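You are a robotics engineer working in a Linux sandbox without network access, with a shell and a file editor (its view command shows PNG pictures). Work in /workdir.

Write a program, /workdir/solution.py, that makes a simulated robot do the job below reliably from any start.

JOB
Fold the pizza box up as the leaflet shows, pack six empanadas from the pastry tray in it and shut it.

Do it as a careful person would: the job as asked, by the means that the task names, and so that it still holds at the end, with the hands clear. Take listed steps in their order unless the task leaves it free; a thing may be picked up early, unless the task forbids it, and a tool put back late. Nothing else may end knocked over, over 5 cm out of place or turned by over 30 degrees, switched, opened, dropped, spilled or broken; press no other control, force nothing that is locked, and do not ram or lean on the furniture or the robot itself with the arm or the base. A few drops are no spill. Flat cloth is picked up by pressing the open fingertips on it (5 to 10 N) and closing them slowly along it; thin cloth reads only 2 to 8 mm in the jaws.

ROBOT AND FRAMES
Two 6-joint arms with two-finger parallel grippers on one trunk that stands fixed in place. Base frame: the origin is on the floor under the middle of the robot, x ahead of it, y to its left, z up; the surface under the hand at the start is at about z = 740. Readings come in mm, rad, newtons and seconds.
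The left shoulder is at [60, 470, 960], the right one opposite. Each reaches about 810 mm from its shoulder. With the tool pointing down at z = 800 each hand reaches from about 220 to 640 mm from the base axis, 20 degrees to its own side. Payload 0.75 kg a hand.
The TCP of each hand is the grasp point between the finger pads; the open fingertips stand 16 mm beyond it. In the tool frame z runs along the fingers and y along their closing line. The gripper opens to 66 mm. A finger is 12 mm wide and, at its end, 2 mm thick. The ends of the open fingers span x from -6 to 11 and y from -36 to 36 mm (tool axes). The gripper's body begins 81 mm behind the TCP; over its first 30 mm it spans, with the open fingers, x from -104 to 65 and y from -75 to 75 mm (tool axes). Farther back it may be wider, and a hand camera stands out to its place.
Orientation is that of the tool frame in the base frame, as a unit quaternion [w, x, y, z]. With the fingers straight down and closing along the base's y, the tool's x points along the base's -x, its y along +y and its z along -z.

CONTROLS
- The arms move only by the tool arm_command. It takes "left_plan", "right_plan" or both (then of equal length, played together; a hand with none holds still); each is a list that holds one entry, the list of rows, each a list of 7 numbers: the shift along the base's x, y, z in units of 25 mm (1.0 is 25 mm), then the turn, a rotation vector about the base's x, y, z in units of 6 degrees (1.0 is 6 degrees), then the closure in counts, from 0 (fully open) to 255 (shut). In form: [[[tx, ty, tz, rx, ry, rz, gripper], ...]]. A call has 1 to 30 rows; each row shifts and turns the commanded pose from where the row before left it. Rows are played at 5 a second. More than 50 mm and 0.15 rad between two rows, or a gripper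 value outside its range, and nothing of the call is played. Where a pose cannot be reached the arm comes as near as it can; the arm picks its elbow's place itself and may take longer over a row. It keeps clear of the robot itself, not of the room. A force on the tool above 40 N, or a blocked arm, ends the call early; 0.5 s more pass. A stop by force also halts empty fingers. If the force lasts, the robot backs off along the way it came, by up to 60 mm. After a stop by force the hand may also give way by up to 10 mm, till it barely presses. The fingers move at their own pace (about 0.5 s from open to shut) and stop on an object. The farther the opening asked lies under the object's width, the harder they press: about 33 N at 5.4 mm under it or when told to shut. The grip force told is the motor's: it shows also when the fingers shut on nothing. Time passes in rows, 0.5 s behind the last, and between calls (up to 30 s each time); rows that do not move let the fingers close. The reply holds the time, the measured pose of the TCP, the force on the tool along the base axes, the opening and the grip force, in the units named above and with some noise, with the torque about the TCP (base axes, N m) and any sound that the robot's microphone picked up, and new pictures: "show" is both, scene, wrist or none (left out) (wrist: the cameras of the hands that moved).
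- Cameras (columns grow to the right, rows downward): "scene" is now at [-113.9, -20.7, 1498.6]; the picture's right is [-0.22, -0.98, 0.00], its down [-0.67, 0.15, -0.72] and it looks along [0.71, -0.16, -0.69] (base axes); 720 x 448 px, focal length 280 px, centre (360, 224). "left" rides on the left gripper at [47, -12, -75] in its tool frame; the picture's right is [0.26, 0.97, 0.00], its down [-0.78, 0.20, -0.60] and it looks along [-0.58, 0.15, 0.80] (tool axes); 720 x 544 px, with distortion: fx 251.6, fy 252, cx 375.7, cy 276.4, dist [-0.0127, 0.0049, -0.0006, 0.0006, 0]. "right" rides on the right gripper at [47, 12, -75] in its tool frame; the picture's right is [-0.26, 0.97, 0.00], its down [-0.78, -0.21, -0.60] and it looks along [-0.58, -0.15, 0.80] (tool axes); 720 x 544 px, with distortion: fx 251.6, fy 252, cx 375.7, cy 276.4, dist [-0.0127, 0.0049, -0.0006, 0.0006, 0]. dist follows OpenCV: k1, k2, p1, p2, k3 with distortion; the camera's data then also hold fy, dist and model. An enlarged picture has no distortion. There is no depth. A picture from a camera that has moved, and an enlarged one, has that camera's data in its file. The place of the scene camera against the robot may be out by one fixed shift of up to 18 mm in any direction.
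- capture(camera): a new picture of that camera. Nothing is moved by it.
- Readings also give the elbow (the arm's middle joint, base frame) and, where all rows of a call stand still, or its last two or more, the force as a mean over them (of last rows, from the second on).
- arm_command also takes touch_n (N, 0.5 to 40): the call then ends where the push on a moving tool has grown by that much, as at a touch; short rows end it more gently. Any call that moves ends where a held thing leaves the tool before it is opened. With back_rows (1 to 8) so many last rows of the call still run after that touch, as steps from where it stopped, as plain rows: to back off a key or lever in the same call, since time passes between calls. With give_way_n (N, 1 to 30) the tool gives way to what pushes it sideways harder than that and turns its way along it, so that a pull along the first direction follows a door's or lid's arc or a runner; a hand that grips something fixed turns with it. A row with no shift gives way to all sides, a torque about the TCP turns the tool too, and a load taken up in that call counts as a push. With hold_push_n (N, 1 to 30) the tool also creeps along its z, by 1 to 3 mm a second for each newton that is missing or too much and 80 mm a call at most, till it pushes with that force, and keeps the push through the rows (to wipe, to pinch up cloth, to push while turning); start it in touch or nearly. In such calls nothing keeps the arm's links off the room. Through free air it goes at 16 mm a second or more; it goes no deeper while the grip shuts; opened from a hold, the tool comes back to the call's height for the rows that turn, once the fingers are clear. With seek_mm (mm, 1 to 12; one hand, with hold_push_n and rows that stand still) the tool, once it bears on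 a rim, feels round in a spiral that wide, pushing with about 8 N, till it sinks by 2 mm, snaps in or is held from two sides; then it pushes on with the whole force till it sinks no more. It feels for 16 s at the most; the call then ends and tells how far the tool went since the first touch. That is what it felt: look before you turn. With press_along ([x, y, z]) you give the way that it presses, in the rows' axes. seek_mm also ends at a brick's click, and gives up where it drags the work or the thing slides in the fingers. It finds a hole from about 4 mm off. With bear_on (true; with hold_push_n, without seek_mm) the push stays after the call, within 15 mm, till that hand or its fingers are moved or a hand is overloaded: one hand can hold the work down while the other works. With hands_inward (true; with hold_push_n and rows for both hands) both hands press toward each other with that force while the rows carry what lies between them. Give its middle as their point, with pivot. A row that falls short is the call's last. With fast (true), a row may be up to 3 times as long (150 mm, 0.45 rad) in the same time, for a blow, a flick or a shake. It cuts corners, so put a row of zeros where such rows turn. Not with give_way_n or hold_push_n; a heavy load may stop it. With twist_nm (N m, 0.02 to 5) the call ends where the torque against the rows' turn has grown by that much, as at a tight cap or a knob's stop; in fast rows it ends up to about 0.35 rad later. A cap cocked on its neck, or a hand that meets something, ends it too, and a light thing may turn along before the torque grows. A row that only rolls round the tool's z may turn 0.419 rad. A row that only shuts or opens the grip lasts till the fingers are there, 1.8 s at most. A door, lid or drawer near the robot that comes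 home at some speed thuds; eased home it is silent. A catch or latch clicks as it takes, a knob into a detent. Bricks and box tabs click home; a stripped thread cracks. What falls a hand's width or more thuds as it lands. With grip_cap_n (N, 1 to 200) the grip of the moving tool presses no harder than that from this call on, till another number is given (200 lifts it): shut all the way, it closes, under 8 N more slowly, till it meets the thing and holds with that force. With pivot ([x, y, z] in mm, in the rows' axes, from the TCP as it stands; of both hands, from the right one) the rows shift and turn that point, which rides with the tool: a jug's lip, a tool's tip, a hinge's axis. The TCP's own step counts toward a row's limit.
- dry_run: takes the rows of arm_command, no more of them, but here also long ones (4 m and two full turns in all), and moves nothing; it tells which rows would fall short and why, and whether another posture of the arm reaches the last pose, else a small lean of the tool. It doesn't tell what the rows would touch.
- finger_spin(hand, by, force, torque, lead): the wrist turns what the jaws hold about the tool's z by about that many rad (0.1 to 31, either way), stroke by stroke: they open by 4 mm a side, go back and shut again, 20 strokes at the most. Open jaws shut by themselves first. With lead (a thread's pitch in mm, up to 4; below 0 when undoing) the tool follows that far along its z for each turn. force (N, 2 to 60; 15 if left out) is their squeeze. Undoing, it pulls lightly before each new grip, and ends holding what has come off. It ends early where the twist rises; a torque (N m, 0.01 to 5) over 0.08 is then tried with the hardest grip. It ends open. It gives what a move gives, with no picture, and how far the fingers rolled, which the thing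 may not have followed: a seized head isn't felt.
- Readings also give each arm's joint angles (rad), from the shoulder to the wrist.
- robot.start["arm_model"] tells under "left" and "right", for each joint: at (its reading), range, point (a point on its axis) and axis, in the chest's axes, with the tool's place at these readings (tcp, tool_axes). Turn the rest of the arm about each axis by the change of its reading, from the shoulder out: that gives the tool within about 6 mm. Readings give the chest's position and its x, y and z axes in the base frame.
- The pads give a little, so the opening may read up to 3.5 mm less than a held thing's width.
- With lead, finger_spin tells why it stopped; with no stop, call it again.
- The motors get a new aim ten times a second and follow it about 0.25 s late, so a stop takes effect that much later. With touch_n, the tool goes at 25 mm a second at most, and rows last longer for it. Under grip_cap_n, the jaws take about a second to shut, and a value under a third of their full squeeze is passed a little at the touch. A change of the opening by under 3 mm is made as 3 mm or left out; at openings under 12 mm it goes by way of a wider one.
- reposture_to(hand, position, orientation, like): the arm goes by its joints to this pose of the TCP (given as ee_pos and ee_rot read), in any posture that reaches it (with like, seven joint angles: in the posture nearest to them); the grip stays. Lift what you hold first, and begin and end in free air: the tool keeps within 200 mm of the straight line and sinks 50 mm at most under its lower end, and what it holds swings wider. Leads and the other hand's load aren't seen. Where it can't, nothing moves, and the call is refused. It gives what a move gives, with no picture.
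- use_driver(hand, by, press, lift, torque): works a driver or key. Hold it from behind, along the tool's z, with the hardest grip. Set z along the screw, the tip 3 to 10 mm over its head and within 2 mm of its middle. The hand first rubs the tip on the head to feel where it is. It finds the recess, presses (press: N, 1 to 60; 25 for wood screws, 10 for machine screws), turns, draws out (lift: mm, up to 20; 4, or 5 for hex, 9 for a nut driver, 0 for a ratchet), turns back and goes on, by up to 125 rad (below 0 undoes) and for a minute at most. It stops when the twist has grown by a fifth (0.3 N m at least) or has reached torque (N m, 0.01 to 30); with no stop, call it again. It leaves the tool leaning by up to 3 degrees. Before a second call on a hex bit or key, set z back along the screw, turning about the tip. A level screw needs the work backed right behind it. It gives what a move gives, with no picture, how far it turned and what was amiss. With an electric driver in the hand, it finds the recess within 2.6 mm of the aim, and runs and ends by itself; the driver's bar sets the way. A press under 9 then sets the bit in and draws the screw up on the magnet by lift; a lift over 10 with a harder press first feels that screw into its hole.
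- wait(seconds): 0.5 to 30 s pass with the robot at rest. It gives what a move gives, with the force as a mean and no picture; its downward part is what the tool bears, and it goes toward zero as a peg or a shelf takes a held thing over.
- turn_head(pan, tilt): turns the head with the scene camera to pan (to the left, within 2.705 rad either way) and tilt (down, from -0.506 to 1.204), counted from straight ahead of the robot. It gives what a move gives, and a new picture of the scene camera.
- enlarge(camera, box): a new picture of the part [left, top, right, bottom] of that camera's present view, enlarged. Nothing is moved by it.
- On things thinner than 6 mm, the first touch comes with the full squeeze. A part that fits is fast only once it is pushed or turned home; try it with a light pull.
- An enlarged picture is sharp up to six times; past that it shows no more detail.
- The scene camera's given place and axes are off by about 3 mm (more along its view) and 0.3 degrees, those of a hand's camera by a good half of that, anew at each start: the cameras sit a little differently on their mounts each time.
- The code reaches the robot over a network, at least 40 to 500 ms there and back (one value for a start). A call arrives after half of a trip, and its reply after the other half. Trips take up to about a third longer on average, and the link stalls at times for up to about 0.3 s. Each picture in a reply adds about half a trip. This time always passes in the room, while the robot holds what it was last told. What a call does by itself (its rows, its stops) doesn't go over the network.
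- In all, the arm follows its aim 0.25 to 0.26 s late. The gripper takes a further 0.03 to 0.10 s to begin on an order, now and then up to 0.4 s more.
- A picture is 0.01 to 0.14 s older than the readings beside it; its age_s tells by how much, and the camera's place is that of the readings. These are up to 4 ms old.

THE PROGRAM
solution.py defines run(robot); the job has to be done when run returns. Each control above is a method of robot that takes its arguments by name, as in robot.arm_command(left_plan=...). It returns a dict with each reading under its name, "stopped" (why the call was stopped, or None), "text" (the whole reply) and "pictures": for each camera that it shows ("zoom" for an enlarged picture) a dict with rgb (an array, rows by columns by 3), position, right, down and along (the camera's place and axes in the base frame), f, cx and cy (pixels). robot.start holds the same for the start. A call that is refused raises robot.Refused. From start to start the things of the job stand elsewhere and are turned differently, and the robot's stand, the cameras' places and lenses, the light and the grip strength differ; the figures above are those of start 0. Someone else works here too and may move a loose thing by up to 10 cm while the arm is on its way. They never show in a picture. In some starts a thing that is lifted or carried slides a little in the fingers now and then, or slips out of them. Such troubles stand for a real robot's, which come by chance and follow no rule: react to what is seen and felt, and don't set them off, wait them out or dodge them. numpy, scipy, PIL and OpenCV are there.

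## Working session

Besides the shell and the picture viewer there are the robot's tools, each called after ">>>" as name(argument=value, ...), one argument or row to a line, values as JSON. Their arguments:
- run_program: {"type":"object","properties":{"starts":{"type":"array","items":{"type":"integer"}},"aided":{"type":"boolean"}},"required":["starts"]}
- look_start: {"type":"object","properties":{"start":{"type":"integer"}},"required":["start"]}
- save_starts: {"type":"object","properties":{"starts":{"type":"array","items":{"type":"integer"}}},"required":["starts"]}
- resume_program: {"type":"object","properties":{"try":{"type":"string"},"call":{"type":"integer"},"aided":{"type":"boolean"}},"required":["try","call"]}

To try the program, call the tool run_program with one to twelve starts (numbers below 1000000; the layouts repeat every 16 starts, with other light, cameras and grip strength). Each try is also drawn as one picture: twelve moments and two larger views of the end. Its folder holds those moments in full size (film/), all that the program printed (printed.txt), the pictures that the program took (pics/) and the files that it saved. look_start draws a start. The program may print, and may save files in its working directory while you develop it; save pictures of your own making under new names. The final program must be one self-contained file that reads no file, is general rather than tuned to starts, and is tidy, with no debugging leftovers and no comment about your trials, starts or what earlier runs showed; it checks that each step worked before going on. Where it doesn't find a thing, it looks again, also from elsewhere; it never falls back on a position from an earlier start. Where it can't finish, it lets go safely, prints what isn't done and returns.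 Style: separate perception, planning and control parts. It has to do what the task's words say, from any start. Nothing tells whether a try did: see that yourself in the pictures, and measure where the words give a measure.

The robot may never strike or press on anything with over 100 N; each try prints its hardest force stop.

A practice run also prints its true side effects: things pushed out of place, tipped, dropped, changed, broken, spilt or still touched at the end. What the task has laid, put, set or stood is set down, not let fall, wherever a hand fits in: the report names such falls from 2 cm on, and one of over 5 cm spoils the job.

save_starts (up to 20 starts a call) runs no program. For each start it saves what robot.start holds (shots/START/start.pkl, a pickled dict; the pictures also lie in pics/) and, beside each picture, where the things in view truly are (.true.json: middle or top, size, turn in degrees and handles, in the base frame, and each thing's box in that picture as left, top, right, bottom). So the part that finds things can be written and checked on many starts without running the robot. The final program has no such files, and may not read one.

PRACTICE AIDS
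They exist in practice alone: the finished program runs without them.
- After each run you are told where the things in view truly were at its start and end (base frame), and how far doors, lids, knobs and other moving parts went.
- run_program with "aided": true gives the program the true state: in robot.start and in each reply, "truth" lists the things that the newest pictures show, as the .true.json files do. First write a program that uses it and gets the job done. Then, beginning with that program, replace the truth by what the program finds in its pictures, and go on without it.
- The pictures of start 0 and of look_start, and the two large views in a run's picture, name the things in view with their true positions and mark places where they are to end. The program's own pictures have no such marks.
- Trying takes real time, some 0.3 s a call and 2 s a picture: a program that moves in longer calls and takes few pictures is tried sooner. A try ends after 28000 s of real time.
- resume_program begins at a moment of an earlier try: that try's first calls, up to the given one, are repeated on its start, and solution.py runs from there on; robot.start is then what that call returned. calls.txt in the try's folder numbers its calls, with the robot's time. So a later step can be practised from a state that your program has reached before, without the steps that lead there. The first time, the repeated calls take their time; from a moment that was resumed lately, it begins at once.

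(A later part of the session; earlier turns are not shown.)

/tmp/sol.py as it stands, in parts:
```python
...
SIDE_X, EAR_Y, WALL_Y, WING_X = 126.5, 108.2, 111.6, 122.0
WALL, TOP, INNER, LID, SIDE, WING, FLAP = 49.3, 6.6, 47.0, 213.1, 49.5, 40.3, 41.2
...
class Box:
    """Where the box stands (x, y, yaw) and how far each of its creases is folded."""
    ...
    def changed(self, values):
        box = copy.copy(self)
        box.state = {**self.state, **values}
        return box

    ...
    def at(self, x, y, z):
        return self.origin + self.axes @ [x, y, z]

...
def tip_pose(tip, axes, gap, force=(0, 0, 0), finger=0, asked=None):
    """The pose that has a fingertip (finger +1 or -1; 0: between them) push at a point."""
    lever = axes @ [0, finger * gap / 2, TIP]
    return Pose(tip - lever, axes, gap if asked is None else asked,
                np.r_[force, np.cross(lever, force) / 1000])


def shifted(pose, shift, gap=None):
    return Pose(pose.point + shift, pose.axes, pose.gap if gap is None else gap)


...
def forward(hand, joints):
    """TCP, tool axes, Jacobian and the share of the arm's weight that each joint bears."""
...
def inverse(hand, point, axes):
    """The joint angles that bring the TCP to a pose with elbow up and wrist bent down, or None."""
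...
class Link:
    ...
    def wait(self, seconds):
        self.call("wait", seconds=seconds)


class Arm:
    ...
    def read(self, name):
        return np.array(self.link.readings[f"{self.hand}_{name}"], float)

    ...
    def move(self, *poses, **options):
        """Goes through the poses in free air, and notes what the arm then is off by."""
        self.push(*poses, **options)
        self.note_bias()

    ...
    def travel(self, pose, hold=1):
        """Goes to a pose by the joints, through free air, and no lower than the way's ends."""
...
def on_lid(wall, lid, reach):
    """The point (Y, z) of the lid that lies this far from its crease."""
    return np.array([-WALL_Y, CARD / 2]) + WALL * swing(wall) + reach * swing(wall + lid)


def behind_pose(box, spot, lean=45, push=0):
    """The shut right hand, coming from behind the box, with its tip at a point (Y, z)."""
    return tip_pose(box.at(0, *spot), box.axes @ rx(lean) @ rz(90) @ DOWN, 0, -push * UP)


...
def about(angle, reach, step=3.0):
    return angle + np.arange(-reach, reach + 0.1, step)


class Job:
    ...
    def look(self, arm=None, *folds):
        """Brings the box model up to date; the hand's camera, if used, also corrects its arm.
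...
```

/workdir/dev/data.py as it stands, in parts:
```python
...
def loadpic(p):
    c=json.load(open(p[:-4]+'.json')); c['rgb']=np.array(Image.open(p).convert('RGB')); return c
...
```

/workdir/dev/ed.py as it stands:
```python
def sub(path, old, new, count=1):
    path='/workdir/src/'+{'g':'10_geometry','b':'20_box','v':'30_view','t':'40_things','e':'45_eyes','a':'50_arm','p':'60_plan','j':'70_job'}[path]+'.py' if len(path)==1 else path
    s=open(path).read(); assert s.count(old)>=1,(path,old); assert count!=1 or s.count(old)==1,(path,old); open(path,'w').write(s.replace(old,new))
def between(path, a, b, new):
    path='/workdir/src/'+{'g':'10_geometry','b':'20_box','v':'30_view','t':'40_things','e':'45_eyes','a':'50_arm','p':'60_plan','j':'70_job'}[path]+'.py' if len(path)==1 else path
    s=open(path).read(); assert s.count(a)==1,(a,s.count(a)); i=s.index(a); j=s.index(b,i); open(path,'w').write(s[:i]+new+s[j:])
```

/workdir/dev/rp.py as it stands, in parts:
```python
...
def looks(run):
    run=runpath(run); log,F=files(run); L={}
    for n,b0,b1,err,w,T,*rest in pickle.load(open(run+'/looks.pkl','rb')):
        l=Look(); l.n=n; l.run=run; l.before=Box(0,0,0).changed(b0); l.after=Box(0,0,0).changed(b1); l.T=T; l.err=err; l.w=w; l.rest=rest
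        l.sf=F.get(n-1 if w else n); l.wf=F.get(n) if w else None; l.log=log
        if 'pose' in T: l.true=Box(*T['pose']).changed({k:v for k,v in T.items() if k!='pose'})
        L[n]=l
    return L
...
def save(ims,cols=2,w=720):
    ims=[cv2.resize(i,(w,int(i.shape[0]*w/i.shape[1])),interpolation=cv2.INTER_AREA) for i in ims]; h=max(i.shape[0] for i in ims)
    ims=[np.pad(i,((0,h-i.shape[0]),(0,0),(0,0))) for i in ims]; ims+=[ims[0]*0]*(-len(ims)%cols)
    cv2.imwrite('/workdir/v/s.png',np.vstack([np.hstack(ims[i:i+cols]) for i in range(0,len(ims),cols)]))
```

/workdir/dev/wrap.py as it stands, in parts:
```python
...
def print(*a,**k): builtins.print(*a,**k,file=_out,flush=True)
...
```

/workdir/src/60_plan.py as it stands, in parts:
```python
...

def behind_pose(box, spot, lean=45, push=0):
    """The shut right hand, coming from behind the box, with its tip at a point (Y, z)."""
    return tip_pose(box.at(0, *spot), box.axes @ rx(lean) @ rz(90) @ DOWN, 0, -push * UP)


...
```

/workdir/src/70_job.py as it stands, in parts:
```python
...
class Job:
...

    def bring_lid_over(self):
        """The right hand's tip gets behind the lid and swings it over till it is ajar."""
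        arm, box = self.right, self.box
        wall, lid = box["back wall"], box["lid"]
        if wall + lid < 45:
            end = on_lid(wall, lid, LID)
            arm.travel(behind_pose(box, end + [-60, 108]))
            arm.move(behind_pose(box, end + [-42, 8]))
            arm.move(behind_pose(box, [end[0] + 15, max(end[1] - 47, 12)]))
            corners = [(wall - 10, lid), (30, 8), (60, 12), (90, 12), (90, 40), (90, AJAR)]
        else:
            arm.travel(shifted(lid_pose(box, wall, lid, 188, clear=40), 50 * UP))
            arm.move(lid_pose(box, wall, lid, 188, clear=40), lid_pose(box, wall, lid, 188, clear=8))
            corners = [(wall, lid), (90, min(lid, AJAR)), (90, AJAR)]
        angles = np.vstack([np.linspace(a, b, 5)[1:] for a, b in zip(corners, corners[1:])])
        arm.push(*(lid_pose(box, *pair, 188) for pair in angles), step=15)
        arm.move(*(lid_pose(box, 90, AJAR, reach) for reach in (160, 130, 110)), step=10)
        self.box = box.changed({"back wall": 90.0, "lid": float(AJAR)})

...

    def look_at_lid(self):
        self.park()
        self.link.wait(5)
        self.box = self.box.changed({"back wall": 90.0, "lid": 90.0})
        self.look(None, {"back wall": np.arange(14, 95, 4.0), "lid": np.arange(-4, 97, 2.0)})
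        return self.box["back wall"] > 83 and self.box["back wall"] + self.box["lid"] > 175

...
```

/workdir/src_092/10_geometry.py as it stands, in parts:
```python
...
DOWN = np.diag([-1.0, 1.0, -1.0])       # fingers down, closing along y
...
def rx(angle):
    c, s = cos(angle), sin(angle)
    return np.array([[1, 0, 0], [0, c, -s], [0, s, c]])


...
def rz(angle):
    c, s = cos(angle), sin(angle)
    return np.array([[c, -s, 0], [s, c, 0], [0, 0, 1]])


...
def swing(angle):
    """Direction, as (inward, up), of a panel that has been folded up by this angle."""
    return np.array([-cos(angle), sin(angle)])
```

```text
truly, at the start (base frame, mm): pizza box middle [484.0, -330.0, 741.0], turned 177.0 degrees; empanada middle [588.0, 171.0, 758.0], turned -89.0 degrees; pizza box inside top [484.0, -331.0, 743.0], turned 177.0 degrees; empanada middle [422.0, 175.0, 758.0], turned -87.0 degrees; empanada middle [505.0, 173.0, 758.0], turned -93.0 degrees; empanada middle [502.0, 57.0, 758.0], turned -88.0 degrees; empanada middle [419.0, 59.0, 758.0], turned -94.0 degrees; empanada middle [585.0, 55.0, 758.0], turned -95.0 degrees; pizza box right front ear middle [342.0, -184.0, 741.0], turned to 0.0 degrees (shut 90.0, open 0.0); pizza box front wall middle [492.0, -194.0, 741.0], turned to -0.0 degrees (shut 90.0, open 0.0); pizza box wall top middle [494.0, -166.0, 741.0], turned to -0.0 degrees (shut 90.0, open 0.0); pizza box inner wall middle [496.0, -139.0, 741.0], turned to 0.0 degrees (shut 90.0, open 0.0); pizza box right side middle [334.0, -321.0, 741.0], turned to 0.0 degrees (shut 90.0, open 0.0); pizza box left front ear middle [643.0, -201.0, 741.0], turned to 0.0 degrees (shut 90.0, open 0.0); pizza box right back ear middle [326.0, -456.0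, 741.0], turned to 0.0 degrees (shut 90.0, open 0.0); pizza box back wall middle [476.0, -466.0, 741.0], turned to -0.0 degrees (shut 90.0, open 0.0)
truly, at the end (base frame, mm): pizza box middle [411.0, -211.0, 741.0], turned -179.0 degrees; empanada middle [464.0, -271.0, 757.0], turned 3.0 degrees; pizza box inside top [411.0, -213.0, 743.0], turned -179.0 degrees; empanada middle [360.0, -273.0, 757.0], turned 1.0 degrees; empanada middle [464.0, -217.0, 757.0], turned -1.0 degrees; empanada middle [361.0, -213.0, 757.0], turned 1.0 degrees; empanada middle [461.0, -155.0, 757.0], turned 2.0 degrees; empanada middle [600.0, 51.0, 758.0], turned -101.0 degrees; pizza box wall top middle [409.0, -102.0, 791.0], turned to 80.5 degrees (shut 90.0, open 0.0); pizza box right side middle [284.0, -213.0, 766.0], turned to 88.7 degrees (shut 90.0, open 0.0); pizza box inner wall middle [409.0, -106.0, 768.0], turned to 98.5 degrees (shut 90.0, open 0.0); pizza box front wall middle [409.0, -99.0, 766.0], turned to 89.5 degrees (shut 90.0, open 0.0); pizza box right front ear middle [311.0, -104.0, 767.0], turned to 89.6 degrees (shut 90.0, open 0.0); pizza box right back ear middle [314.0, -325.0, 767.0], turned to 82.4 degrees (shut 90.0, open 0.0); pizza box left side middle [538.0, -208.0, 766.0], turned to 88.7 degrees (shut 90.0, open 0.0); pizza box back wall middle [414.0, -347.0, 745.0], turned to 8.1 degrees (shut 90.0, open 0.0)
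truly, parts that move: pizza box right front ear turns from 90 (shut) to 0 (open) degrees: 0 at the start, -19.1 to 139.2 on the way, 89.6 at the end; pizza box front wall turns from 90 (shut) to 0 (open) degrees: -0 at the start, -0.1 to 92.3 on the way, 89.5 at the end; pizza box wall top turns from 90 (shut) to 0 (open) degrees: -0 at the start, -0 to 101.1 on the way, 80.5 at the end; pizza box inner wall turns from 90 (shut) to 0 (open) degrees: 0 at the start, 0 to 109.4 on the way, 98.5 at the end; pizza box right side turns from 90 (shut) to 0 (open) degrees: 0 at the start, -0.1 to 142.9 on the way, 88.7 at the end; pizza box left front ear turns from 90 (shut) to 0 (open) degrees: 0 at the start, -11.7 to 142.9 on the way, 89.6 at the end; pizza box right back ear turns from 90 (shut) to 0 (open) degrees: 0 at the start, -19 to 140.2 on the way, 82.4 at the end; pizza box back wall turns from 90 (shut) to 0 (open) degrees: -0 at the start, -2.7 to 8.1 on the way, 8.1 at the end

start 44: the program ran to its end; ended at 2419 s after 1163 calls; force stops 1, the hardest at 42 N; side effects: none; picture: runs/094_start44/film.png
truly, at the start (base frame, mm): pizza box middle [320.0, -305.0, 741.0], turned -171.0 degrees; empanada middle [403.0, 53.0, 758.0], turned -94.0 degrees; pizza box inside top [320.0, -307.0, 743.0], turned -171.0 degrees; empanada middle [320.0, 170.0, 758.0], turned -92.0 degrees; empanada middle [237.0, 54.0, 758.0], turned -93.0 degrees; empanada middle [320.0, 54.0, 758.0], turned -87.0 degrees; empanada middle [237.0, 170.0, 758.0], turned -86.0 degrees; empanada middle [403.0, 169.0, 758.0], turned -88.0 degrees; pastry tray middle [321.0, 112.0, 746.0], turned -90.0 degrees; pizza box front wall middle [298.0,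 -171.0, 741.0], turned to -0.0 degrees (shut 90.0, open 0.0); pizza box wall top middle [293.0, -143.0, 741.0], turned to -0.0 degrees (shut 90.0, open 0.0); pizza box inner wall middle [289.0, -116.0, 741.0], turned to 0.0 degrees (shut 90.0, open 0.0); pizza box left front ear middle [446.0, -145.0, 741.0], turned to 0.0 degrees (shut 90.0, open 0.0); pizza box right front ear middle [148.0, -194.0, 741.0], turned to 0.0 degrees (shut 90.0, open 0.0); pizza box left side middle [469.0, -280.0, 741.0], turned to 0.0 degrees (shut 90.0, open 0.0); pizza box right side middle [171.0, -330.0, 741.0], turned to 0.0 degrees (shut 90.0, open 0.0)
truly, at the end (base frame, mm): pizza box middle [405.0, -103.0, 741.0], turned -169.0 degrees; empanada middle [448.0, -38.0, 757.0], turned -174.0 degrees; empanada middle [338.0, -67.0, 757.0], turned -160.0 degrees
truly, parts that move: pizza box front wall turns from 90 (shut) to 0 (open) degrees: -0 at the start, -0.1 to 90 on the way, 89.5 at the end; pizza box wall top turns from 90 (shut) to 0 (open) degrees: -0 at the start, -0 to 102 on the way, 82.5 at the end; pizza box inner wall turns from 90 (shut) to 0 (open) degrees: 0 at the start, -1 to 109 on the way, 96.6 at the end; pizza box left front ear turns from 90 (shut) to 0 (open) degrees: 0 at the start, -24.6 to 142.4 on the way, 89.6 at the end; pizza box right front ear turns from 90 (shut) to 0 (open) degrees: 0 at the start, -25.7 to 141.2 on the way, 89.6 at the end; pizza box left side turns from 90 (shut) to 0 (open) degrees: 0 at the start, 0 to 144.9 on the way, 90.2 at the end; pizza box right side turns from 90 (shut) to 0 (open) degrees: 0 at the start, 0 to 145.3 on the way, 89.5 at the end; pizza box lid turns from 90 (shut) to 0 (open) degrees: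 0 at the start, 0 to 94.2 on the way, 94.2 at the end

start 45: the program ran to its end; ended at 605 s after 285 calls; force stops 0; side effects: none; picture: runs/094_start45/film.png
truly, at the start (base frame, mm): pizza box middle [311.0, -311.0, 741.0], turned -176.0 degrees; empanada middle [258.0, 29.0, 758.0], turned -90.0 degrees; pizza box inside top [311.0, -313.0, 743.0], turned -176.0 degrees; empanada middle [423.0, 37.0, 758.0], turned -91.0 degrees; empanada middle [341.0, 33.0, 758.0], turned -84.0 degrees; empanada middle [335.0, 149.0, 758.0], turned -89.0 degrees; empanada middle [418.0, 153.0, 758.0], turned -85.0 degrees; empanada middle [252.0, 145.0, 758.0], turned -83.0 degrees; pizza box front wall middle [302.0, -175.0, 741.0], turned to -0.0 degrees (shut 90.0, open 0.0); pizza box wall top middle [300.0, -148.0, 741.0], turned to -0.0 degrees (shut 90.0, open 0.0); pizza box left front ear middle [452.0, -164.0, 741.0], turned to 0.0 degrees (shut 90.0, open 0.0); pizza box inner wall middle [298.0, -120.0, 741.0], turned to 0.0 degrees (shut 90.0, open 0.0); pastry tray middle [338.0, 91.0, 746.0], turned -87.0 degrees; pizza box left side middle [462.0, -301.0, 741.0], turned to 0.0 degrees (shut 90.0, open 0.0); pizza box leaflet middle [670.0, -225.0, 873.0], turned -94.0 degrees; pizza box right side middle [160.0, -322.0, 741.0], turned to 0.0 degrees (shut 90.0, open 0.0)
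truly, at the end (base frame, mm): pizza box middle [421.0, -360.0, 742.0], turned 167.0 degrees; empanada middle [258.0, 29.0, 758.0], turned -90.0 degrees; pizza box inside top [421.0, -361.0, 743.0], turned 167.0 degrees; empanada middle [423.0, 37.0, 758.0], turned -91.0 degrees; empanada middle [341.0, 33.0, 758.0], turned -84.0 degrees; empanada middle [335.0, 149.0, 758.0], turned -89.0 degrees; empanada middle [418.0, 153.0, 758.0], turned -85.0 degrees; empanada middle [252.0, 145.0, 758.0], turned -83.0 degrees; pizza box right back ear middle [261.0, -462.0, 765.0], turned to -8.9 degrees (shut 90.0, open 0.0); pizza box right side middle [295.0, -331.0, 766.0], turned to 84.1 degrees (shut 90.0, open 0.0); pizza box right lid wing middle [223.0, -592.0, 742.0], turned to 0.0 degrees (shut 90.0, open 0.0); pizza box back wall middle [391.0, -493.0, 742.0], turned to -0.0 degrees (shut 90.0, open 0.0); pizza box lid middle [362.0, -620.0, 741.0], turned to 0.0 degrees (shut 90.0, open 0.0); pizza box right front ear middle [348.0, -228.0, 769.0], turned to 81.9 degrees (shut 90.0, open 0.0); pizza box left back ear middle [520.0, -521.0, 766.0], turned to -6.7 degrees (shut 90.0, open 0.0); pizza box lid flap middle [334.0, -744.0, 742.0], turned to 0.0 degrees (shut 90.0, open 0.0)
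truly, parts that move: pizza box front wall turns from 90 (shut) to 0 (open) degrees: -0 at the start, -0 to 0.1 on the way, 0 at the end; pizza box wall top turns from 90 (shut) to 0 (open) degrees: -0 at the start, -0 to -0 on the way, -0 at the end; pizza box left front ear turns from 90 (shut) to 0 (open) degrees: 0 at the start, -17.8 to 2.3 on the way, 0.4 at the end; pizza box inner wall turns from 90 (shut) to 0 (open) degrees: 0 at the start, 0 to 0 on the way, 0 at the end; pizza box left side turns from 90 (shut) to 0 (open) degrees: 0 at the start, 0 to 142.4 on the way, 84.5 at the end; pizza box right side turns from 90 (shut) to 0 (open) degrees: 0 at the start, 0 to 143.8 on the way, 84.1 at the end; pizza box lid flap turns from 90 (shut) to 0 (open) degrees: 0 at the start, 0 to 0 on the way, 0 at the end; pizza box lid turns from 90 (shut) to 0 (open) degrees: 0 at the start, 0 to 0 on the way, 0 at the end

start 46: the program ran to its end; ended at 2604 s after 1126 calls; force stops 1, the hardest at 40 N; side effects: none; picture: runs/094_start46/film.png
truly, at the start (base frame, mm): pizza box middle [383.0, -276.0, 741.0], turned 173.0 degrees; empanada middle [395.0, 81.0, 758.0], turned -105.0 degrees; pizza box inside top [383.0, -278.0, 743.0], turned 173.0 degrees; empanada middle [255.0, 228.0, 758.0], turned -97.0 degrees; empanada middle [337.0, 211.0, 758.0], turned -103.0 degrees; empanada middle [232.0, 114.0, 758.0], turned -104.0 degrees; empanada middle [314.0, 98.0, 758.0], turned -98.0 degrees; empanada middle [418.0, 195.0, 758.0], turned -99.0 degrees; pastry tray middle [326.0, 154.0, 746.0], turned -101.0 degrees; pizza box front wall middle [399.0, -141.0, 741.0], turned to -0.0 degrees (shut 90.0, open 0.0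); pizza box right front ear middle [249.0, -122.0, 741.0], turned to 0.0 degrees (shut 90.0, open 0.0); pizza box wall top middle [402.0, -113.0, 741.0], turned to -0.0 degrees (shut 90.0, open 0.0); pizza box inner wall middle [406.0, -86.0, 741.0], turned to 0.0 degrees (shut 90.0, open 0.0); pizza box right side middle [233.0, -259.0, 741.0], turned to 0.0 degrees (shut 90.0, open 0.0); pizza box left front ear middle [549.0, -157.0, 741.0], turned to 0.0 degrees (shut 90.0, open 0.0); pizza box left side middle [534.0, -294.0, 741.0], turned to 0.0 degrees (shut 90.0, open 0.0)
truly, at the end (base frame, mm): pizza box middle [401.0, -451.0, 741.0], turned 136.0 degrees; empanada middle [397.0, -528.0, 757.0], turned 138.0 degrees; pizza box inside top [400.0, -452.0, 743.0], turned 136.0 degrees; empanada middle [324.0, -453.0, 757.0], turned 134.0 degrees; empanada middle [434.0, -488.0, 757.0], turned 141.0 degrees; empanada middle [356.0, -416.0, 757.0], turned 139.0 degrees; empanada middle [476.0, -444.0, 757.0], turned 137.0 degrees; empanada middle [400.0, -373.0, 757.0], turned 138.0 degrees; pizza box lid flap middle [316.0, -541.0, 977.0], turned to 59.0 degrees (shut 90.0, open 0.0); pizza box left lid wing middle [398.0, -629.0, 864.0], turned to 94.9 degrees (shut 90.0, open 0.0); pizza box lid middle [298.0, -560.0, 862.0], turned to 78.0 degrees (shut 90.0, open 0.0); pizza box left back ear middle [404.0, -594.0, 767.0], turned to 103.5 degrees (shut 90.0, open 0.0); pizza box right lid wing middle [224.0, -463.0, 864.0], turned to 96.3 degrees (shut 90.0, open 0.0); pizza box back wall middle [308.0, -549.0, 748.0], turned to 16.3 degrees (shut 90.0, open 0.0); pizza box right back ear middle [258.0, -456.0, 767.0], turned to 103.5 degrees (shut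 90.0, open 0.0); pizza box left side middle [493.0, -538.0, 766.0], turned to 88.8 degrees (shut 90.0, open 0.0)
truly, parts that move: pizza box front wall turns from 90 (shut) to 0 (open) degrees: -0 at the start, -0.1 to 90.5 on the way, 89.5 at the end; pizza box right front ear turns from 90 (shut) to 0 (open) degrees: 0 at the start, -20.7 to 141.5 on the way, 89.8 at the end; pizza box wall top turns from 90 (shut) to 0 (open) degrees: -0 at the start, -0 to 111.5 on the way, 83.3 at the end; pizza box inner wall turns from 90 (shut) to 0 (open) degrees: 0 at the start, -1.1 to 109 on the way, 95.8 at the end; pizza box right side turns from 90 (shut) to 0 (open) degrees: 0 at the start, 0 to 143.5 on the way, 88.8 at the end; pizza box left front ear turns from 90 (shut) to 0 (open) degrees: 0 at the start, -16.6 to 140.4 on the way, 89.6 at the end; pizza box left side turns from 90 (shut) to 0 (open) degrees: 0 at the start, 0 to 142 on the way, 88.8 at the end; pizza box lid turns from 90 (shut) to 0 (open) degrees: 0 at the start, -0.1 to 126.5 on the way, 78 at the end

start 47: the program ran to its end; ended at 2353 s after 1142 calls; force stops 1, the hardest at 40 N; side effects: none; picture: runs/094_start47/film.png
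truly, at the start (base frame, mm): pizza box middle [368.0, -260.0, 741.0], turned 168.0 degrees; empanada middle [444.0, 197.0, 758.0], turned -95.0 degrees; pizza box inside top [368.0, -261.0, 743.0], turned 168.0 degrees; empanada middle [347.0, 92.0, 758.0], turned -94.0 degrees; empanada middle [361.0, 207.0, 758.0], turned -99.0 degrees; empanada middle [279.0, 218.0, 758.0], turned -93.0 degrees; empanada middle [429.0, 82.0, 758.0], turned -101.0 degrees; empanada middle [264.0, 103.0, 758.0], turned -100.0 degrees; pastry tray middle [354.0, 150.0, 746.0], turned -97.0 degrees; pizza box front wall middle [397.0, -126.0, 741.0], turned to -0.0 degrees (shut 90.0, open 0.0); pizza box right front ear middle [249.0, -93.0, 741.0], turned to 0.0 degrees (shut 90.0, open 0.0); pizza box wall top middle [402.0, -99.0, 741.0], turned to -0.0 degrees (shut 90.0, open 0.0); pizza box inner wall middle [408.0, -72.0, 741.0], turned to 0.0 degrees (shut 90.0, open 0.0); pizza box right side middle [220.0, -228.0, 741.0], turned to 0.0 degrees (shut 90.0, open 0.0); pizza box left front ear middle [544.0, -157.0, 741.0], turned to 0.0 degrees (shut 90.0, open 0.0); pizza box left side middle [516.0, -291.0, 741.0], turned to 0.0 degrees (shut 90.0, open 0.0)
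truly, at the end (base frame, mm): pizza box middle [421.0, -478.0, 741.0], turned 147.0 degrees; empanada middle [426.0, -555.0, 757.0], turned 147.0 degrees; pizza box inside top [420.0, -479.0, 743.0], turned 147.0 degrees; empanada middle [346.0, -495.0, 757.0], turned -49.0 degrees; empanada middle [464.0, -512.0, 757.0], turned -32.0 degrees; empanada middle [370.0, -449.0, 757.0], turned 148.0 degrees; empanada middle [491.0, -456.0, 757.0], turned 145.0 degrees; empanada middle [407.0, -398.0, 757.0], turned 146.0 degrees; pizza box lid flap middle [348.0, -588.0, 976.0], turned to 61.7 degrees (shut 90.0, open 0.0); pizza box lid middle [336.0, -607.0, 861.0], turned to 77.4 degrees (shut 90.0, open 0.0); pizza box left lid wing middle [445.0, -656.0, 863.0], turned to 99.9 degrees (shut 90.0, open 0.0); pizza box right lid wing middle [245.0, -523.0, 863.0], turned to 91.1 degrees (shut 90.0, open 0.0); pizza box back wall middle [346.0, -591.0, 748.0], turned to 14.9 degrees (shut 90.0, open 0.0); pizza box left back ear middle [449.0, -618.0, 767.0], turned to 103.5 degrees (shut 90.0, open 0.0); pizza box right back ear middle [281.0, -507.0, 767.0], turned to 103.5 degrees (shut 90.0, open 0.0); pizza box left side middle [527.0, -548.0, 766.0], turned to 88.7 degrees (shut 90.0, open 0.0)
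truly, parts that move: pizza box front wall turns from 90 (shut) to 0 (open) degrees: -0 at the start, -0.1 to 93.4 on the way, 89.5 at the end; pizza box right front ear turns from 90 (shut) to 0 (open) degrees: 0 at the start, -22.5 to 140.9 on the way, 89.9 at the end; pizza box wall top turns from 90 (shut) to 0 (open) degrees: -0 at the start, -0 to 111.3 on the way, 81.9 at the end; pizza box inner wall turns from 90 (shut) to 0 (open) degrees: 0 at the start, -0.9 to 109.2 on the way, 97.2 at the end; pizza box right side turns from 90 (shut) to 0 (open) degrees: 0 at the start, 0 to 144.2 on the way, 88.6 at the end; pizza box left front ear turns from 90 (shut) to 0 (open) degrees: 0 at the start, -19.1 to 144.2 on the way, 89.6 at the end; pizza box left side turns from 90 (shut) to 0 (open) degrees: 0 at the start, 0 to 142.9 on the way, 88.7 at the end; pizza box left lid wing turns from 90 (shut) to 0 (open) degrees: 0 at the start, 0 to 166.6 on the way, 99.9 at the end
```

```bash
cd /workdir; cat > dev/brief.py <<'E'
import sys,glob,re
for d in sorted(glob.glob('runs/'+sys.argv[1]+'*')):
    L=open(d+'/out.txt').read().split('\n')
    ck=[l.split()[2] for l in L if l.startswith('CK')]
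    end=[l[:110] for l in L if l.startswith(('FAILED','DONE','Traceback'))]
    print(d[5:],' '.join(ck),'| F',sum('stop#' in l and 'held' not in l for l in L),'B',sum('BLOCKED' in l for l in L),'W',sum('WRONG' in l for l in L),'|',end[0][:75] if end else '?')
E
python3 dev/brief.py 094
```

```text
094_start34 39 191 277 403 519 622 696 1070 1110 | F 1 B 0 W 8 | DONE ([(48, -56, 17, 0, 0), (-49, -56, 17, 0, 0), (51, -3, 17, 5, 0), (-58,
094_start35 39 172 259 356 473 574 682 | F 1 B 0 W 5 | FAILED Failure('not all six empanadas are in the box') ['pack:1905', 'insis
094_start36 38 189 264 381 | F 0 B 0 W 3 | FAILED Failure('the box cannot be made out') ['fold_front:1747', 'insist:20
094_start38 39 155 230 359 520 619 734 | F 0 B 0 W 8 | FAILED Failure('not all six empanadas are in the box') ['pack:1905', 'insis
094_start40 39 283 353 443 559 700 813 1064 1104 | F 0 B 0 W 12 | DONE ([(51, -61, 17, 0, 0), (-53, -60, 17, 1, 0), (47, -7, 17, -11, 0), (-4
094_start41 39 171 246 363 473 569 667 997 | F 0 B 0 W 9 | FAILED Failure('the box cannot be made out') ['shut:1960', 'insist:2043', '
094_start42 39 285 347 457 565 679 780 1154 | F 1 B 0 W 10 | FAILED Failure('the box cannot be made out') ['shut:1960', 'insist:2043', '
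094_start43 37 214 314 422 521 630 733 | F 0 B 0 W 12 | FAILED Failure('not all six empanadas are in the box') ['pack:1905', 'insis
094_start44 39 208 269 388 500 610 724 1113 1161 | F 1 B 0 W 12 | DONE ([(39, -65, 17, -8, 0), (-54, -70, 17, -2, 0), (50, -14, 17, -10, 0), 
094_start45 62 237 | F 0 B 4 W 0 | FAILED Failure('the near back ear does not stay in') ['fold_ears:1639', 'in
094_start46 39 180 262 380 478 581 690 1101 | F 1 B 0 W 8 | FAILED Failure('the box cannot be made out') ['shut:1960', 'insist:2043', '
094_start47 39 178 272 389 510 608 726 1118 | F 1 B 0 W 11 | FAILED Failure('the box cannot be made out') ['shut:1960', 'insist:2043', '
```

```bash
cd /workdir; for s in 34 40 41 42 44 46 47; do echo == $s; awk '/^CK7/{f=1} f' runs/094_start$s/out.txt | sed 's/ffe=90 //; s/nfe=90 //; s/fs=[0-9]* //; s/ns=[0-9]* //; s/wt=[0-9]* //; s/iw=[0-9]* //; s/  */ /g' | cut -c1-135 | grep -v "^END\|^DONE\|^==" | head -9; done
```

```text
== 34
CK7 call 1070 t 2208 real 2965 bw=13 fbe=83 fw=97 f=48 fw=90 nbe=83 nw=97 [ 411.2 -215.8 -1. ]
 over bw=89 fbe=88 fw=97 f=49 fw=90 l=72 nbe=88 nw=96 [ 411.2 -216.3 -1.1]
 look#1084 413,-218,-1 e[ 2. -1.8 0.5] s0.38 w0.28 [-1.1 0.3 0.5] l=68/72 f=33/49 WRONG
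 tucked bw=88 fbe=88 fw=96 f=86 fw=90 l=94 nbe=90 nw=96 [ 412. -223. 1.]
 look#1109 414,-226,1 e[ 2.5 -2.8 0.2] s0.52 bw=87/88 l=92/94 
CK8 call 1110 t 2314 real 3124 bw=88 fbe=88 fw=96 f=86 fw=90 l=94 nbe=90 nw=96 [ 411.8 -222.8 1. ]
== 40
CK7 call 1064 t 2495 real 3316 bw=18 fbe=85 fw=96 f=44 fw=90 l=-2 nbe=84 nw=96 [ 408.8 -209.4 -2. ]
 over bw=90 fbe=89 fw=96 f=46 fw=90 l=71 nbe=89 nw=96 [ 408.8 -209.7 -2. ]
 look#1078 412,-213,-2 e[ 3.5 -3.7 0.2] s0.52 w0.58 [-0.4 -2.1 -0.2] l=70/71 f=46/46 
 tucked bw=88 fbe=89 fw=96 f=86 fw=90 l=94 nbe=89 nw=95 [ 408. -211.3 -1. ]
 look#1103 412,-215,-1 e[ 4.2 -4.1 0. ] s0.52 bw=87/88 l=92/94 
CK8 call 1104 t 2609 real 3525 bw=88 fbe=89 fw=96 f=86 fw=90 l=94 nbe=89 nw=95 [ 408. -211.3 -1. ]
== 41
CK7 call 997 t 2082 real 2839 bw=6 fbe=82 fw=97 f=48 fw=90 l=13 nbe=81 nw=93 [ 413.4 -221.6 -1.7]
 over bw=27 fbe=82 fw=105 f=78 fw=90 l=126 nbe=82 nw=102 [ 410.6 -298.4 -2.4]
 look#1011 402,-295,-2 e[-8.9 3.5 0.4] s0.41 w0.34 [ 0. -0. 0.3] l=67/126 f=68/78 WRONG
 look#1019 465,-314,-22 e[23.2 78.2 0.9] s0.19 l=60/47 f=37/55 WRONG
 look#1020 465,-314,-22 e[23.1 78.3 1.1] s0.28 l=85/47 f=67/55 WRONG
FAILED Failure('the box cannot be made out') ['shut:1960', 'insist:2043', 'insist:1529', 'a:2041', 'attempt:1956', 'g:2033', 'tuck_and_
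== 42
CK7 call 1154 t 2518 real 3298 bw=16 fbe=85 fw=96 f=48 fw=90 l=2 nbe=77 nw=96 [ 402.2 -203. -2.2]
 over bw=47 fbe=86 fw=96 f=50 fw=90 l=50 nbe=86 nw=95 [417.2 -58.2 -3.2]
 look#1168 421,-81,-3 e[ 3.8 -22.3 0.2] s0.24 w0.08 [-1.2 -1.3 1.5] l=60/50 f=58/50 WRONG
 look#1176 392,-98,21 e[-25. -39.8 24.1] s0.21 l=68/48 f=60/54 WRONG
 look#1177 393,-98,20 e[-24.3 -40.1 23.7] s0.23 l=68/48 f=59/54 WRONG
FAILED Failure('the box cannot be made out') ['shut:1960', 'insist:2043', 'insist:1529', 'a:2041', 'attempt:1956', 'g:2033', 'tuck_and_
== 44
CK7 call 1113 t 2279 real 3103 bw=13 fbe=86 fw=96 f=47 fw=90 l=5 nbe=83 nw=97 [ 414.2 -194.2 1. ]
 over bw=90 fbe=88 fw=96 f=48 fw=90 l=69 nbe=88 nw=96 [ 414.3 -194.2 0.9]
 look#1126 408,-195,1 e[-6.2 -0.9 0.1] s0.54 w0.53 [-0.9 -2.4 -0.6] l=69/69 f=47/48 
 tucked bw=88 fbe=88 fw=95 f=86 fw=90 l=94 nbe=89 nw=96 [ 414. -195.7 1.5]
 look#1150 409,-195,2 e[-5.4 0.5 0.5] s0.66 bw=83/88 l=167/94 WRONG
 stop#1152 right hand): the force on the tool passed its limit at 42 N bring_lid_over:1920
 look#1160 400,-108,12 e[-5.2 -4.4 0.3] s0.48 bw=91/88 l=88/94 
CK8 call 1161 t 2418 real 3287 bw=88 fbe=90 fw=95 f=86 fw=90 l=94 nbe=89 nw=96 [ 405. -103.2 11.4]
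== 46
CK7 call 1101 t 2525 real 3234 bw=7 fbe=83 fw=95 f=46 fw=90 l=12 nbe=82 nw=96 [ 412.2 -215.4 -3. ]
 over bw=29 fbe=83 fw=102 f=72 fw=89 l=126 nbe=83 nw=104 [ 409. -283.8 -4.1]
 look#1115 404,-284,-5 e[-5.5 1.3 -0.8] s0.33 w0.54 [-1. 4.2 -1. ] l=68/126 f=44/72 WRONG
 look#1124 477,-335,-7 e[ 76.3 115.7 36.2] s0.09 l=58/78 f=33/59 WRONG
 look#1125 479,-338,-8 e[ 77.7 113.4 35.1] s0.12 l=86/78 f=61/59 WRONG
FAILED Failure('the box cannot be made out') ['shut:1960', 'insist:2043', 'insist:1529', 'a:2041', 'attempt:1956', 'g:2033', 'tuck_and_
== 47
CK7 call 1118 t 2282 real 3079 bw=6 fbe=82 fw=100 f=49 fw=90 l=12 nbe=81 nw=91 [ 398.4 -200.2 1.3]
 over bw=27 fbe=82 fw=100 f=62 fw=90 l=127 nbe=82 nw=105 [ 408.2 -256.2 2.6]
 look#1132 415,-260,3 e[ 7.3 -1.2 -0.1] s0.41 w0.51 [-2.4 3.9 8.7] l=70/127 f=46/62 WRONG
 look#1140 493,-311,30 e[ 72.3 166.3 63.2] s0.09 l=62/77 f=52/62 WRONG
 look#1141 498,-317,25 e[ 77.7 161.2 58.7] s0.08 l=70/77 f=60/62 WRONG
FAILED Failure('the box cannot be made out') ['shut:1960', 'insist:2043', 'insist:1529', 'a:2041', 'attempt:1956', 'g:2033', 'tuck_and_
```

```bash
cd /workdir/dev; python3 - <<'E'
from rp import *
ims=[]
for r,n in (('094_start41',1011),('094_start47',1132),('094_start42',1168),('094_start40',1078)):
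    l=looks(r)[n]; ims+= [np.ascontiguousarray(loadpic(f)['rgb'][...,::-1]) for f in (l.sf,l.wf)]
save(ims,4,480)
E
cat ../src/20_box.py | sed -n 14,134p; cat ../start0/pics/*.json | head -0
```

```text
class Panel:
    """A stiff piece of card, hinged to its parent, with points along its outline."""

    def __init__(self, parent, hinge, out, outline, creases, holes=()):
        self.parent = parent
        self.hinge = np.array([*hinge, CARD / 2])
        self.out = np.array([*out, 0.0])
        self.axis = np.cross(self.out, UP)
        self.outline = np.array(outline, float)
        self.length = float(((self.outline - hinge) @ out).max())
        points, normals, cut = [], [], []
        for k, ring in enumerate(np.array(ring, float) for ring in (outline, *holes)):
            sense = np.sign(cv2.contourArea(ring.astype(np.float32), True)) * (-1 if k else 1)
            for i, (a, b) in enumerate(zip(ring, np.roll(ring, -1, axis=0))):
                size = norm(b - a)
                for t in np.linspace(2.5, size - 2.5, int(size / 6) + 1) if size > 9 else []:
                    points.append(a + t * (b - a) / size)
                    normals.append(sense * np.array([b[1] - a[1], a[0] - b[0]]) / size)
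                    cut.append(k > 0 or i not in creases)
        self.points, self.normals = np.reshape(points, (-1, 2)), np.reshape(normals, (-1, 2))
        self.cut = np.array(cut, bool)
        hull = cv2.convexHull(self.outline.astype(np.float32))[:, 0].astype(float)
        sides = np.roll(hull, -1, axis=0) - hull
        self.bounds = np.c_[sides[:, 1], -sides[:, 0]] / norm(sides, axis=1)[:, None]
        self.limits = np.sum(self.bounds * hull, axis=1)


def make_panels():
    def mirrored(half):
        return half + [(-x, y) for x, y in reversed(half)]

    slots = [[(s * 52, 102.7), (s * 88, 102.7), (s * 88, 106.5), (s * 52, 106.5)] for s in (1, -1)]
    panels = {"base": Panel(None, (0, 0), (1, 0),
                            mirrored([(SIDE_X, -WALL_Y), (SIDE_X, WALL_Y)]), range(4), slots)}
    for name, s in (("far", 1), ("near", -1)):
        panels[name + " side"] = Panel(
            "base", (s * SIDE_X, 0), (s, 0),
            [(s * SIDE_X, -EAR_Y), (s * 176, -EAR_Y), (s * 176, EAR_Y), (s * SIDE_X, EAR_Y)],
            (0, 2, 3))
        for end, e, tip, shoulder in (("front", 1, 167.9, 147.7), ("back", -1, 163.2, 144.4)):
            outline = [(130.5, EAR_Y), (130.5, tip), (164.2, tip), (174.1, shoulder), (174.1, EAR_Y)]
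            panels[f"{name} {end} ear"] = Panel(name + " side", (s * SIDE_X, e * EAR_Y), (0, e),
                                                [(s * x, e * y) for x, y in outline], (4,))
    panels["front wall"] = Panel("base", (0, WALL_Y), (0, 1),
                                 mirrored([(128.7, WALL_Y), (128.7, TOP_Y)]), (1, 3))
    panels["wall top"] = Panel("front wall", (0, TOP_Y), (0, 1),
                               mirrored([(124.4, TOP_Y), (124.4, INNER_Y)]), (1, 3))
    panels["inner wall"] = Panel(
        "wall top", (0, INNER_Y), (0, 1),
        mirrored([(124.4, INNER_Y), (121.7, 214.3), (88, 214.3), (86, 217.4), (57, 217.4),
                  (55, 214.5)]), (11,))
    panels["back wall"] = Panel("base", (0, -WALL_Y), (0, -1),
                                mirrored([(127.6, -WALL_Y), (127.6, -TOP_Y)]), (1, 3))
    panels["lid"] = Panel("back wall", (0, -TOP_Y), (0, -1),
                          mirrored([(WING_X, -TOP_Y), (WING_X, FLAP_Y)]), range(4))
    for name, s in (("far", 1), ("near", -1)):
        outline = [(WING_X, -166.4), (132, -173), (147, -185.5), (162.3, -210), (162.3, -353),
                   (WING_X, -367.9)]
        panels[name + " wing"] = Panel("lid", (s * WING_X, 0), (s, 0),
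                                       [(s * x, y) for x, y in outline], (5,))
    panels["flap"] = Panel("lid", (0, FLAP_Y), (0, -1),
                           mirrored([(116.5, FLAP_Y), (105, FLAP_Y - FLAP)]), (3,))
    return panels


PANELS = make_panels()


class Box:
    """Where the box stands (x, y, yaw) and how far each of its creases is folded."""

    def __init__(self, x, y, yaw):
        self.state = {"x": x, "y": y, "yaw": yaw, **dict.fromkeys(PANELS, 0.0)}

    def __getitem__(self, name):
        return self.state[name]

    def changed(self, values):
        box = copy.copy(self)
        box.state = {**self.state, **values}
        return box

    @property
    def origin(self):
        return np.array([self["x"], self["y"], TABLE])

    @property
    def axes(self):
        return rz(self["yaw"])

    def at(self, x, y, z):
        return self.origin + self.axes @ [x, y, z]

    def local(self, point):
        return (point - self.origin) @ self.axes

    def frames(self):
        """For each panel, the turn and shift that take it from the flat blank to its place."""
        frames = {None: (self.axes, self.origin)}
        for name, panel in PANELS.items():
            turn, shift = frames[panel.parent]
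            fold = rotation(panel.axis * np.radians(self[name]))
            frames[name] = (turn @ fold, shift + turn @ (panel.hinge - fold @ panel.hinge))
        return [frames[name] for name in PANELS]

    def frame(self, panel):
        return self.frames()[list(PANELS).index(panel)]

    def encloses(self, panel):
        """Whether a panel is hidden in the folded front wall or under the shut lid."""
        if "front ear" in panel:
            return self["inner wall"] > 70
        return self["back wall"] + self["lid"] > 174 and panel.endswith(("ear", "wing", "flap"))

    def outlines(self):
        return [np.c_[panel.outline, np.full(len(panel.outline), CARD / 2)] @ turn.T + shift
                for panel, (turn, shift) in zip(PANELS.values(), self.frames())]
```

View /workdir/v/s.png

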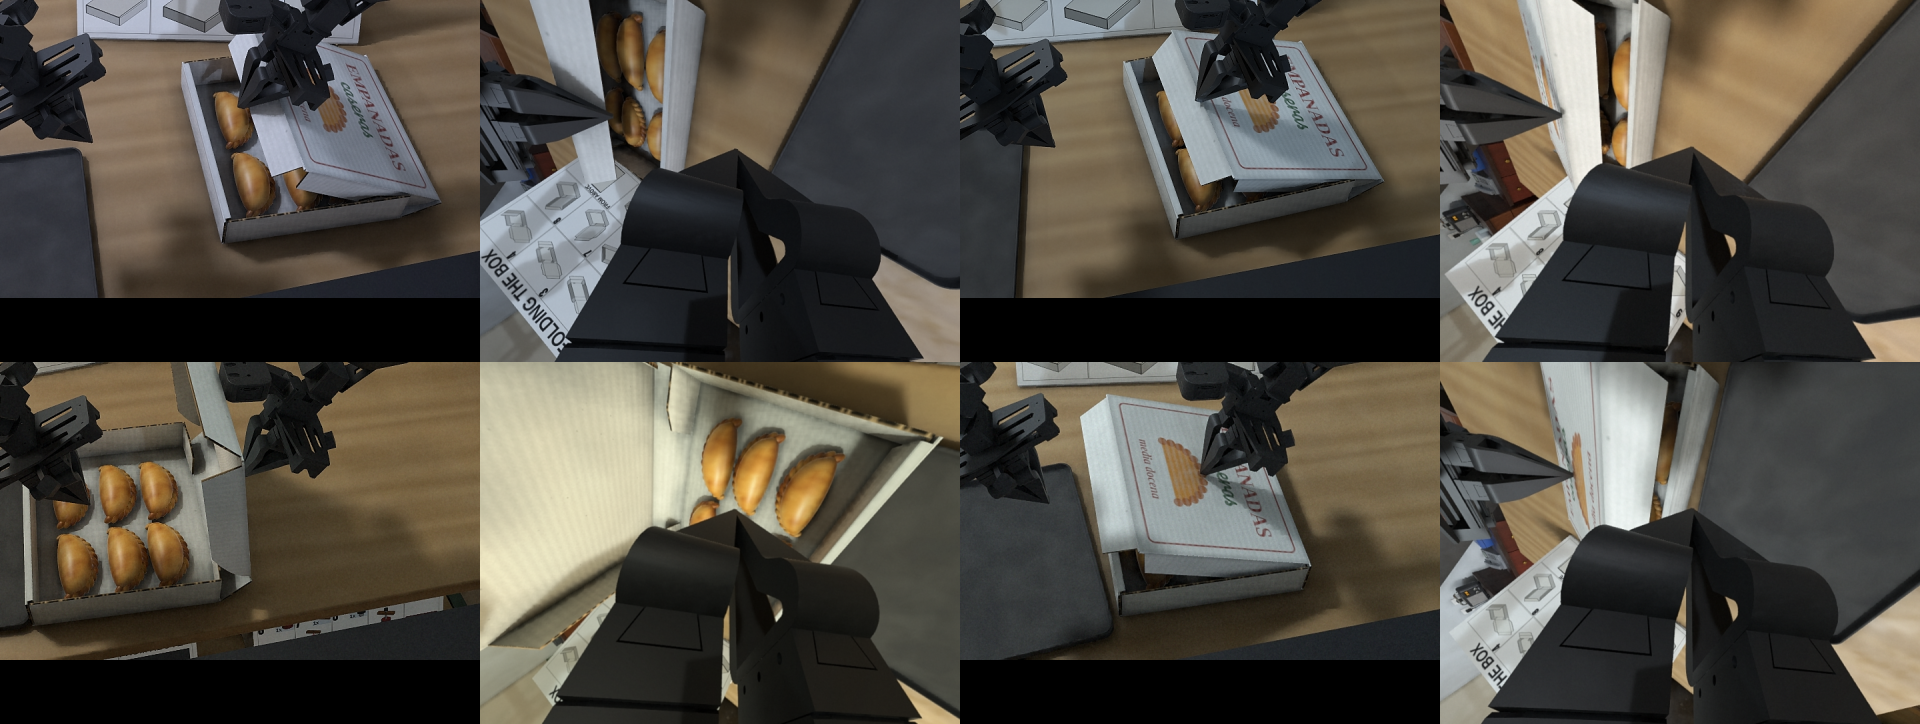

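```bash
cd /workdir; cp -r src src_094; grep -n "def swing" -A4 src/10_geometry.py; cat > /tmp/e3.py <<'E'
import sys; sys.path.insert(0,'dev')
from ed import *
between('p','def behind_pose(','SLOTS = ','''def behind_pose(box, spot, lean=45, force=(0, 0)):
    """The shut right hand, coming from behind the box, with its tip at a point (Y, z)."""
    return tip_pose(box.at(0, *spot), box.axes @ rx(lean) @ rz(90) @ DOWN, 0, box.axes @ [0, *force])


def lid_pose(box, wall, lid, reach, push=0, lean=None):
    """The right hand's tip on the outside of the lid."""
    outward = swing(wall + lid - 90)
    return behind_pose(box, on_lid(wall, lid, reach) + 2 * outward,
                       lean or np.interp(wall + lid, [100, 150], [48, 30]), -push * outward)


def lid_entry(box):
    """Poses in free air, then poses in touch, that take the right hand's tip to the foot of the
    back wall. The lid, which it first lifts if that is low, then leans on the back of the hand."""
    wall, lid, foot = box["back wall"], box["lid"], behind_pose(box, [-172, 15], 48)
    y, z = on_lid(wall, lid, LID)
    if wall + lid > 58:
        return [behind_pose(box, [min(y, -160) - 60, height], 48) for height in (190, 15)], [foot]
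    return ([behind_pose(box, spot) for spot in ([y - 60, z + 108], [y - 42, z + 8])]
            + [behind_pose(box, [y + 15, max(z - 47, 12)])],
            [lid_pose(box, 0.7 * slope, 0.3 * slope, 188)
             for slope in np.linspace(wall + lid - 6, 75, 9)]
            + [lid_pose(box, 60, 30, reach, lean=60) for reach in (150, 45)] + [foot])


def wall_pose(box, wall, push):
    """The right hand's tip on the outside of the back wall, near its top."""
    return lid_pose(box, wall, 0, -7, push)


def bracing_pose(box, clear=0, push=0):
    """The shut left hand's tip against the front wall, so that the box cannot slide forward."""
    return tip_pose(box.at(0, WALL_Y + 4 + clear, 36 + 0.7 * clear), box.axes @ rx(-48) @ DOWN, 0,
                    box.axes @ [0, -push, 0])


AJAR = 68


def tuck_pose(box, flap, depth=28, clear=0, push=0):
    """The shut left hand's slanted side against the flap's edge, with the lid ajar."""
    y, z = on_lid(90, AJAR, LID) + FLAP * swing(90 + AJAR + flap)
    tip = box.at(-40, y + 3.5 + clear - depth * np.tan(np.radians(10)), z - depth)
    return tip_pose(tip, box.axes @ rx(-30) @ DOWN, 0, box.axes @ [0, -push, 0])


''')
between('j','    def bring_lid_over(self):','    def look_at_lid','''    def brace(self):
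        self.left.travel(bracing_pose(self.box, 70))
        self.left.move(bracing_pose(self.box, 16))
        self.left.push(bracing_pose(self.box), step=6)

    def bring_lid_over(self):
        """The right hand pushes the back wall upright against the left hand, till its crease has
        taken a set. Its tip then slides on to the lid and swings that over till it is ajar."""
        left, right, box = self.left, self.right, self.box
        self.brace()
        (first, *free), touching = lid_entry(box)
        right.travel(first)
        for pose in free:
            right.move(pose)
        right.push(*touching, step=15)
        right.push(*(wall_pose(box, wall, wall / 7) for wall in range(20, 91, 10)), step=6)
        left.push(bracing_pose(box, push=14))
        right.push(wall_pose(box, 90, 18))
        self.link.wait(20)
        left.push(bracing_pose(box, push=5))
        right.push(*(lid_pose(box, 90, lid, reach, push) for lid, reach, push in (
            (15, 10, 11), (35, 22, 9), (50, 40, 6), (AJAR - 8, 60, 3), (AJAR - 3, 75, 2))), step=6)
        self.box = box.changed({"back wall": 90.0, "lid": float(AJAR)})

    def tuck_and_press(self):
        """The left hand guides the flap inside the front wall while the right presses the lid home."""
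        left, right = self.left, self.right
        left.move(bracing_pose(self.box, 70))
        left.travel(tuck_pose(self.box, self.box["flap"], -20, 45), hold=2)
        self.look(left, {"back wall": np.arange(70, 91, 5.0), "lid": about(AJAR + 6, 24, 1.5)},
                  {"flap": about(self.box["flap"], 9)})
        box, flap = self.box, self.box["flap"]
        for clear in (25, 8, 2):
            left.move(tuck_pose(box, flap, clear=clear))
        for angle in (70, 80, 90, 100, 106):
            if angle > flap:
                left.push(tuck_pose(box, angle, push=min(5, (angle - 50) / 6)), step=4)
        for lid, push in ((72, 4), (76, 6), (80, 8), (84, 9)):
            right.push(lid_pose(box, 90, lid, 80, push), step=4)
        left.move(shifted(left.goal, box.axes @ [0, 12, 4]), shifted(left.goal, box.axes @ [0, 70, 40]))
        self.brace()
        right.push(lid_pose(box, 90, 90, 85, 8), lid_pose(box, 90, 90, 150, 8), step=6, hold=3)
        right.push(lid_pose(box, 90, 90, 150), lid_pose(box, 90, 80, 150), lid_pose(box, 90, 50, 150))

''')
E
python3 /tmp/e3.py; cat dev/y1.py; cd dev; python3 - <<'E'
from rp import *
for bx,by in ((405,-215),(385,-235),(425,-195)):
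  for w,l in ((6,13),(18,-2),(25,25),(20,45),(50,60)):
    b=Box(bx,by,0).changed({'back wall':w,'lid':l}); A,B=lid_entry(b); P=A+B+[wall_pose(b,a,0) for a in (20,50,90)]+[lid_pose(b,90,a,r) for a,r in ((15,10),(65,75),(90,150))]
    J=[inverse('right',p.point,p.axes) for p in P]
    print(bx,w,l,''.join('.' if j is not None else 'X' for j in J),np.array([j for j in J if j is not None]).min(0).round(2).tolist(),np.array([j for j in J if j is not None]).max(0).round(2).tolist()) if bx==405 or any(j is None for j in J) else 0
  print([inverse('left',*bracing_pose(b,c)[:2]) for c in (0,70)],inverse('left',*tuck_pose(b,50)[:2]))
E
```

```text
72:def swing(angle):
73-    """Direction, as (inward, up), of a panel that has been folded up by this angle."""
74-    return np.array([-cos(angle), sin(angle)])
75-
76-
_push=Arm.push
def push(self,*p,**k):
    f=sys._getframe(1); f=f.f_back if f.f_code.co_name=="move" else f
    if f.f_code.co_name not in WATCH: return _push(self,*p,**k)
    for q in ([[x] for x in p] if f.f_code.co_name in SPLIT else [p]):
        _push(self,*q,**k)
        b=D.job.box; a=_all(D.job); b=Box(*(D.T['pose']+[8,6,-.5])) if SPLIT else b
        print('   ',f.f_lineno,self.hand[0],b.local(self.fingertip(1)).round(),b.local(self.fingertip(-1)).round(),'F',self.read('force').round(),'g',self.gap,a)
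        if PICS and f.f_code.co_name in SPLIT: D.job.camera.enlarge(np.array([self.fingertip(-1)]),70); D.job.link.call('capture',camera='right')
Arm.push=push
WATCH=('raise_front','lift_lid','fork_wing','bring_lid_over','tuck_and_press'); SPLIT=(); PICS=False
405 6 13 ..................... [-0.75, 0.12, 1.48, 0.55, 0.65, -2.62] [0.49, 0.68, 2.12, 1.12, 1.73, -1.72]
405 18 -2 ..................... [-0.75, 0.12, 1.48, 0.55, 0.65, -2.62] [0.49, 0.69, 2.12, 1.12, 1.73, -1.72]
405 25 25 ..................... [-0.63, 0.12, 1.49, 0.63, 0.65, -2.62] [0.49, 0.62, 2.12, 1.12, 1.87, -1.72]
405 20 45 ......... [-0.55, 0.31, 1.8, 0.68, 0.65, -2.62] [0.49, 0.71, 2.12, 1.12, 1.56, -1.72]
405 50 60 ......... [-0.35, 0.2, 1.93, 0.76, 0.65, -2.62] [0.49, 0.64, 2.12, 1.12, 1.41, -1.72]
[array([0.9, 1. , 1.2, 1.1, 0.6, 0.1]), array([ 0.8,  0.7,  1.5,  1.2,  0.6, -0.1])] [1.  0.9 1.1 0.4 0.8 0.8]
[array([0.9, 1. , 1.1, 1. , 0.5, 0.1]), array([ 0.8,  0.7,  1.5,  1.2,  0.6, -0.1])] [1.  0.9 1.  0.4 0.8 0.8]
[array([0.8, 1. , 1.2, 1.1, 0.6, 0. ]), array([ 0.7,  0.7,  1.5,  1.1,  0.7, -0.1])] [0.9 0.8 1.1 0.4 0.8 0.7]
```

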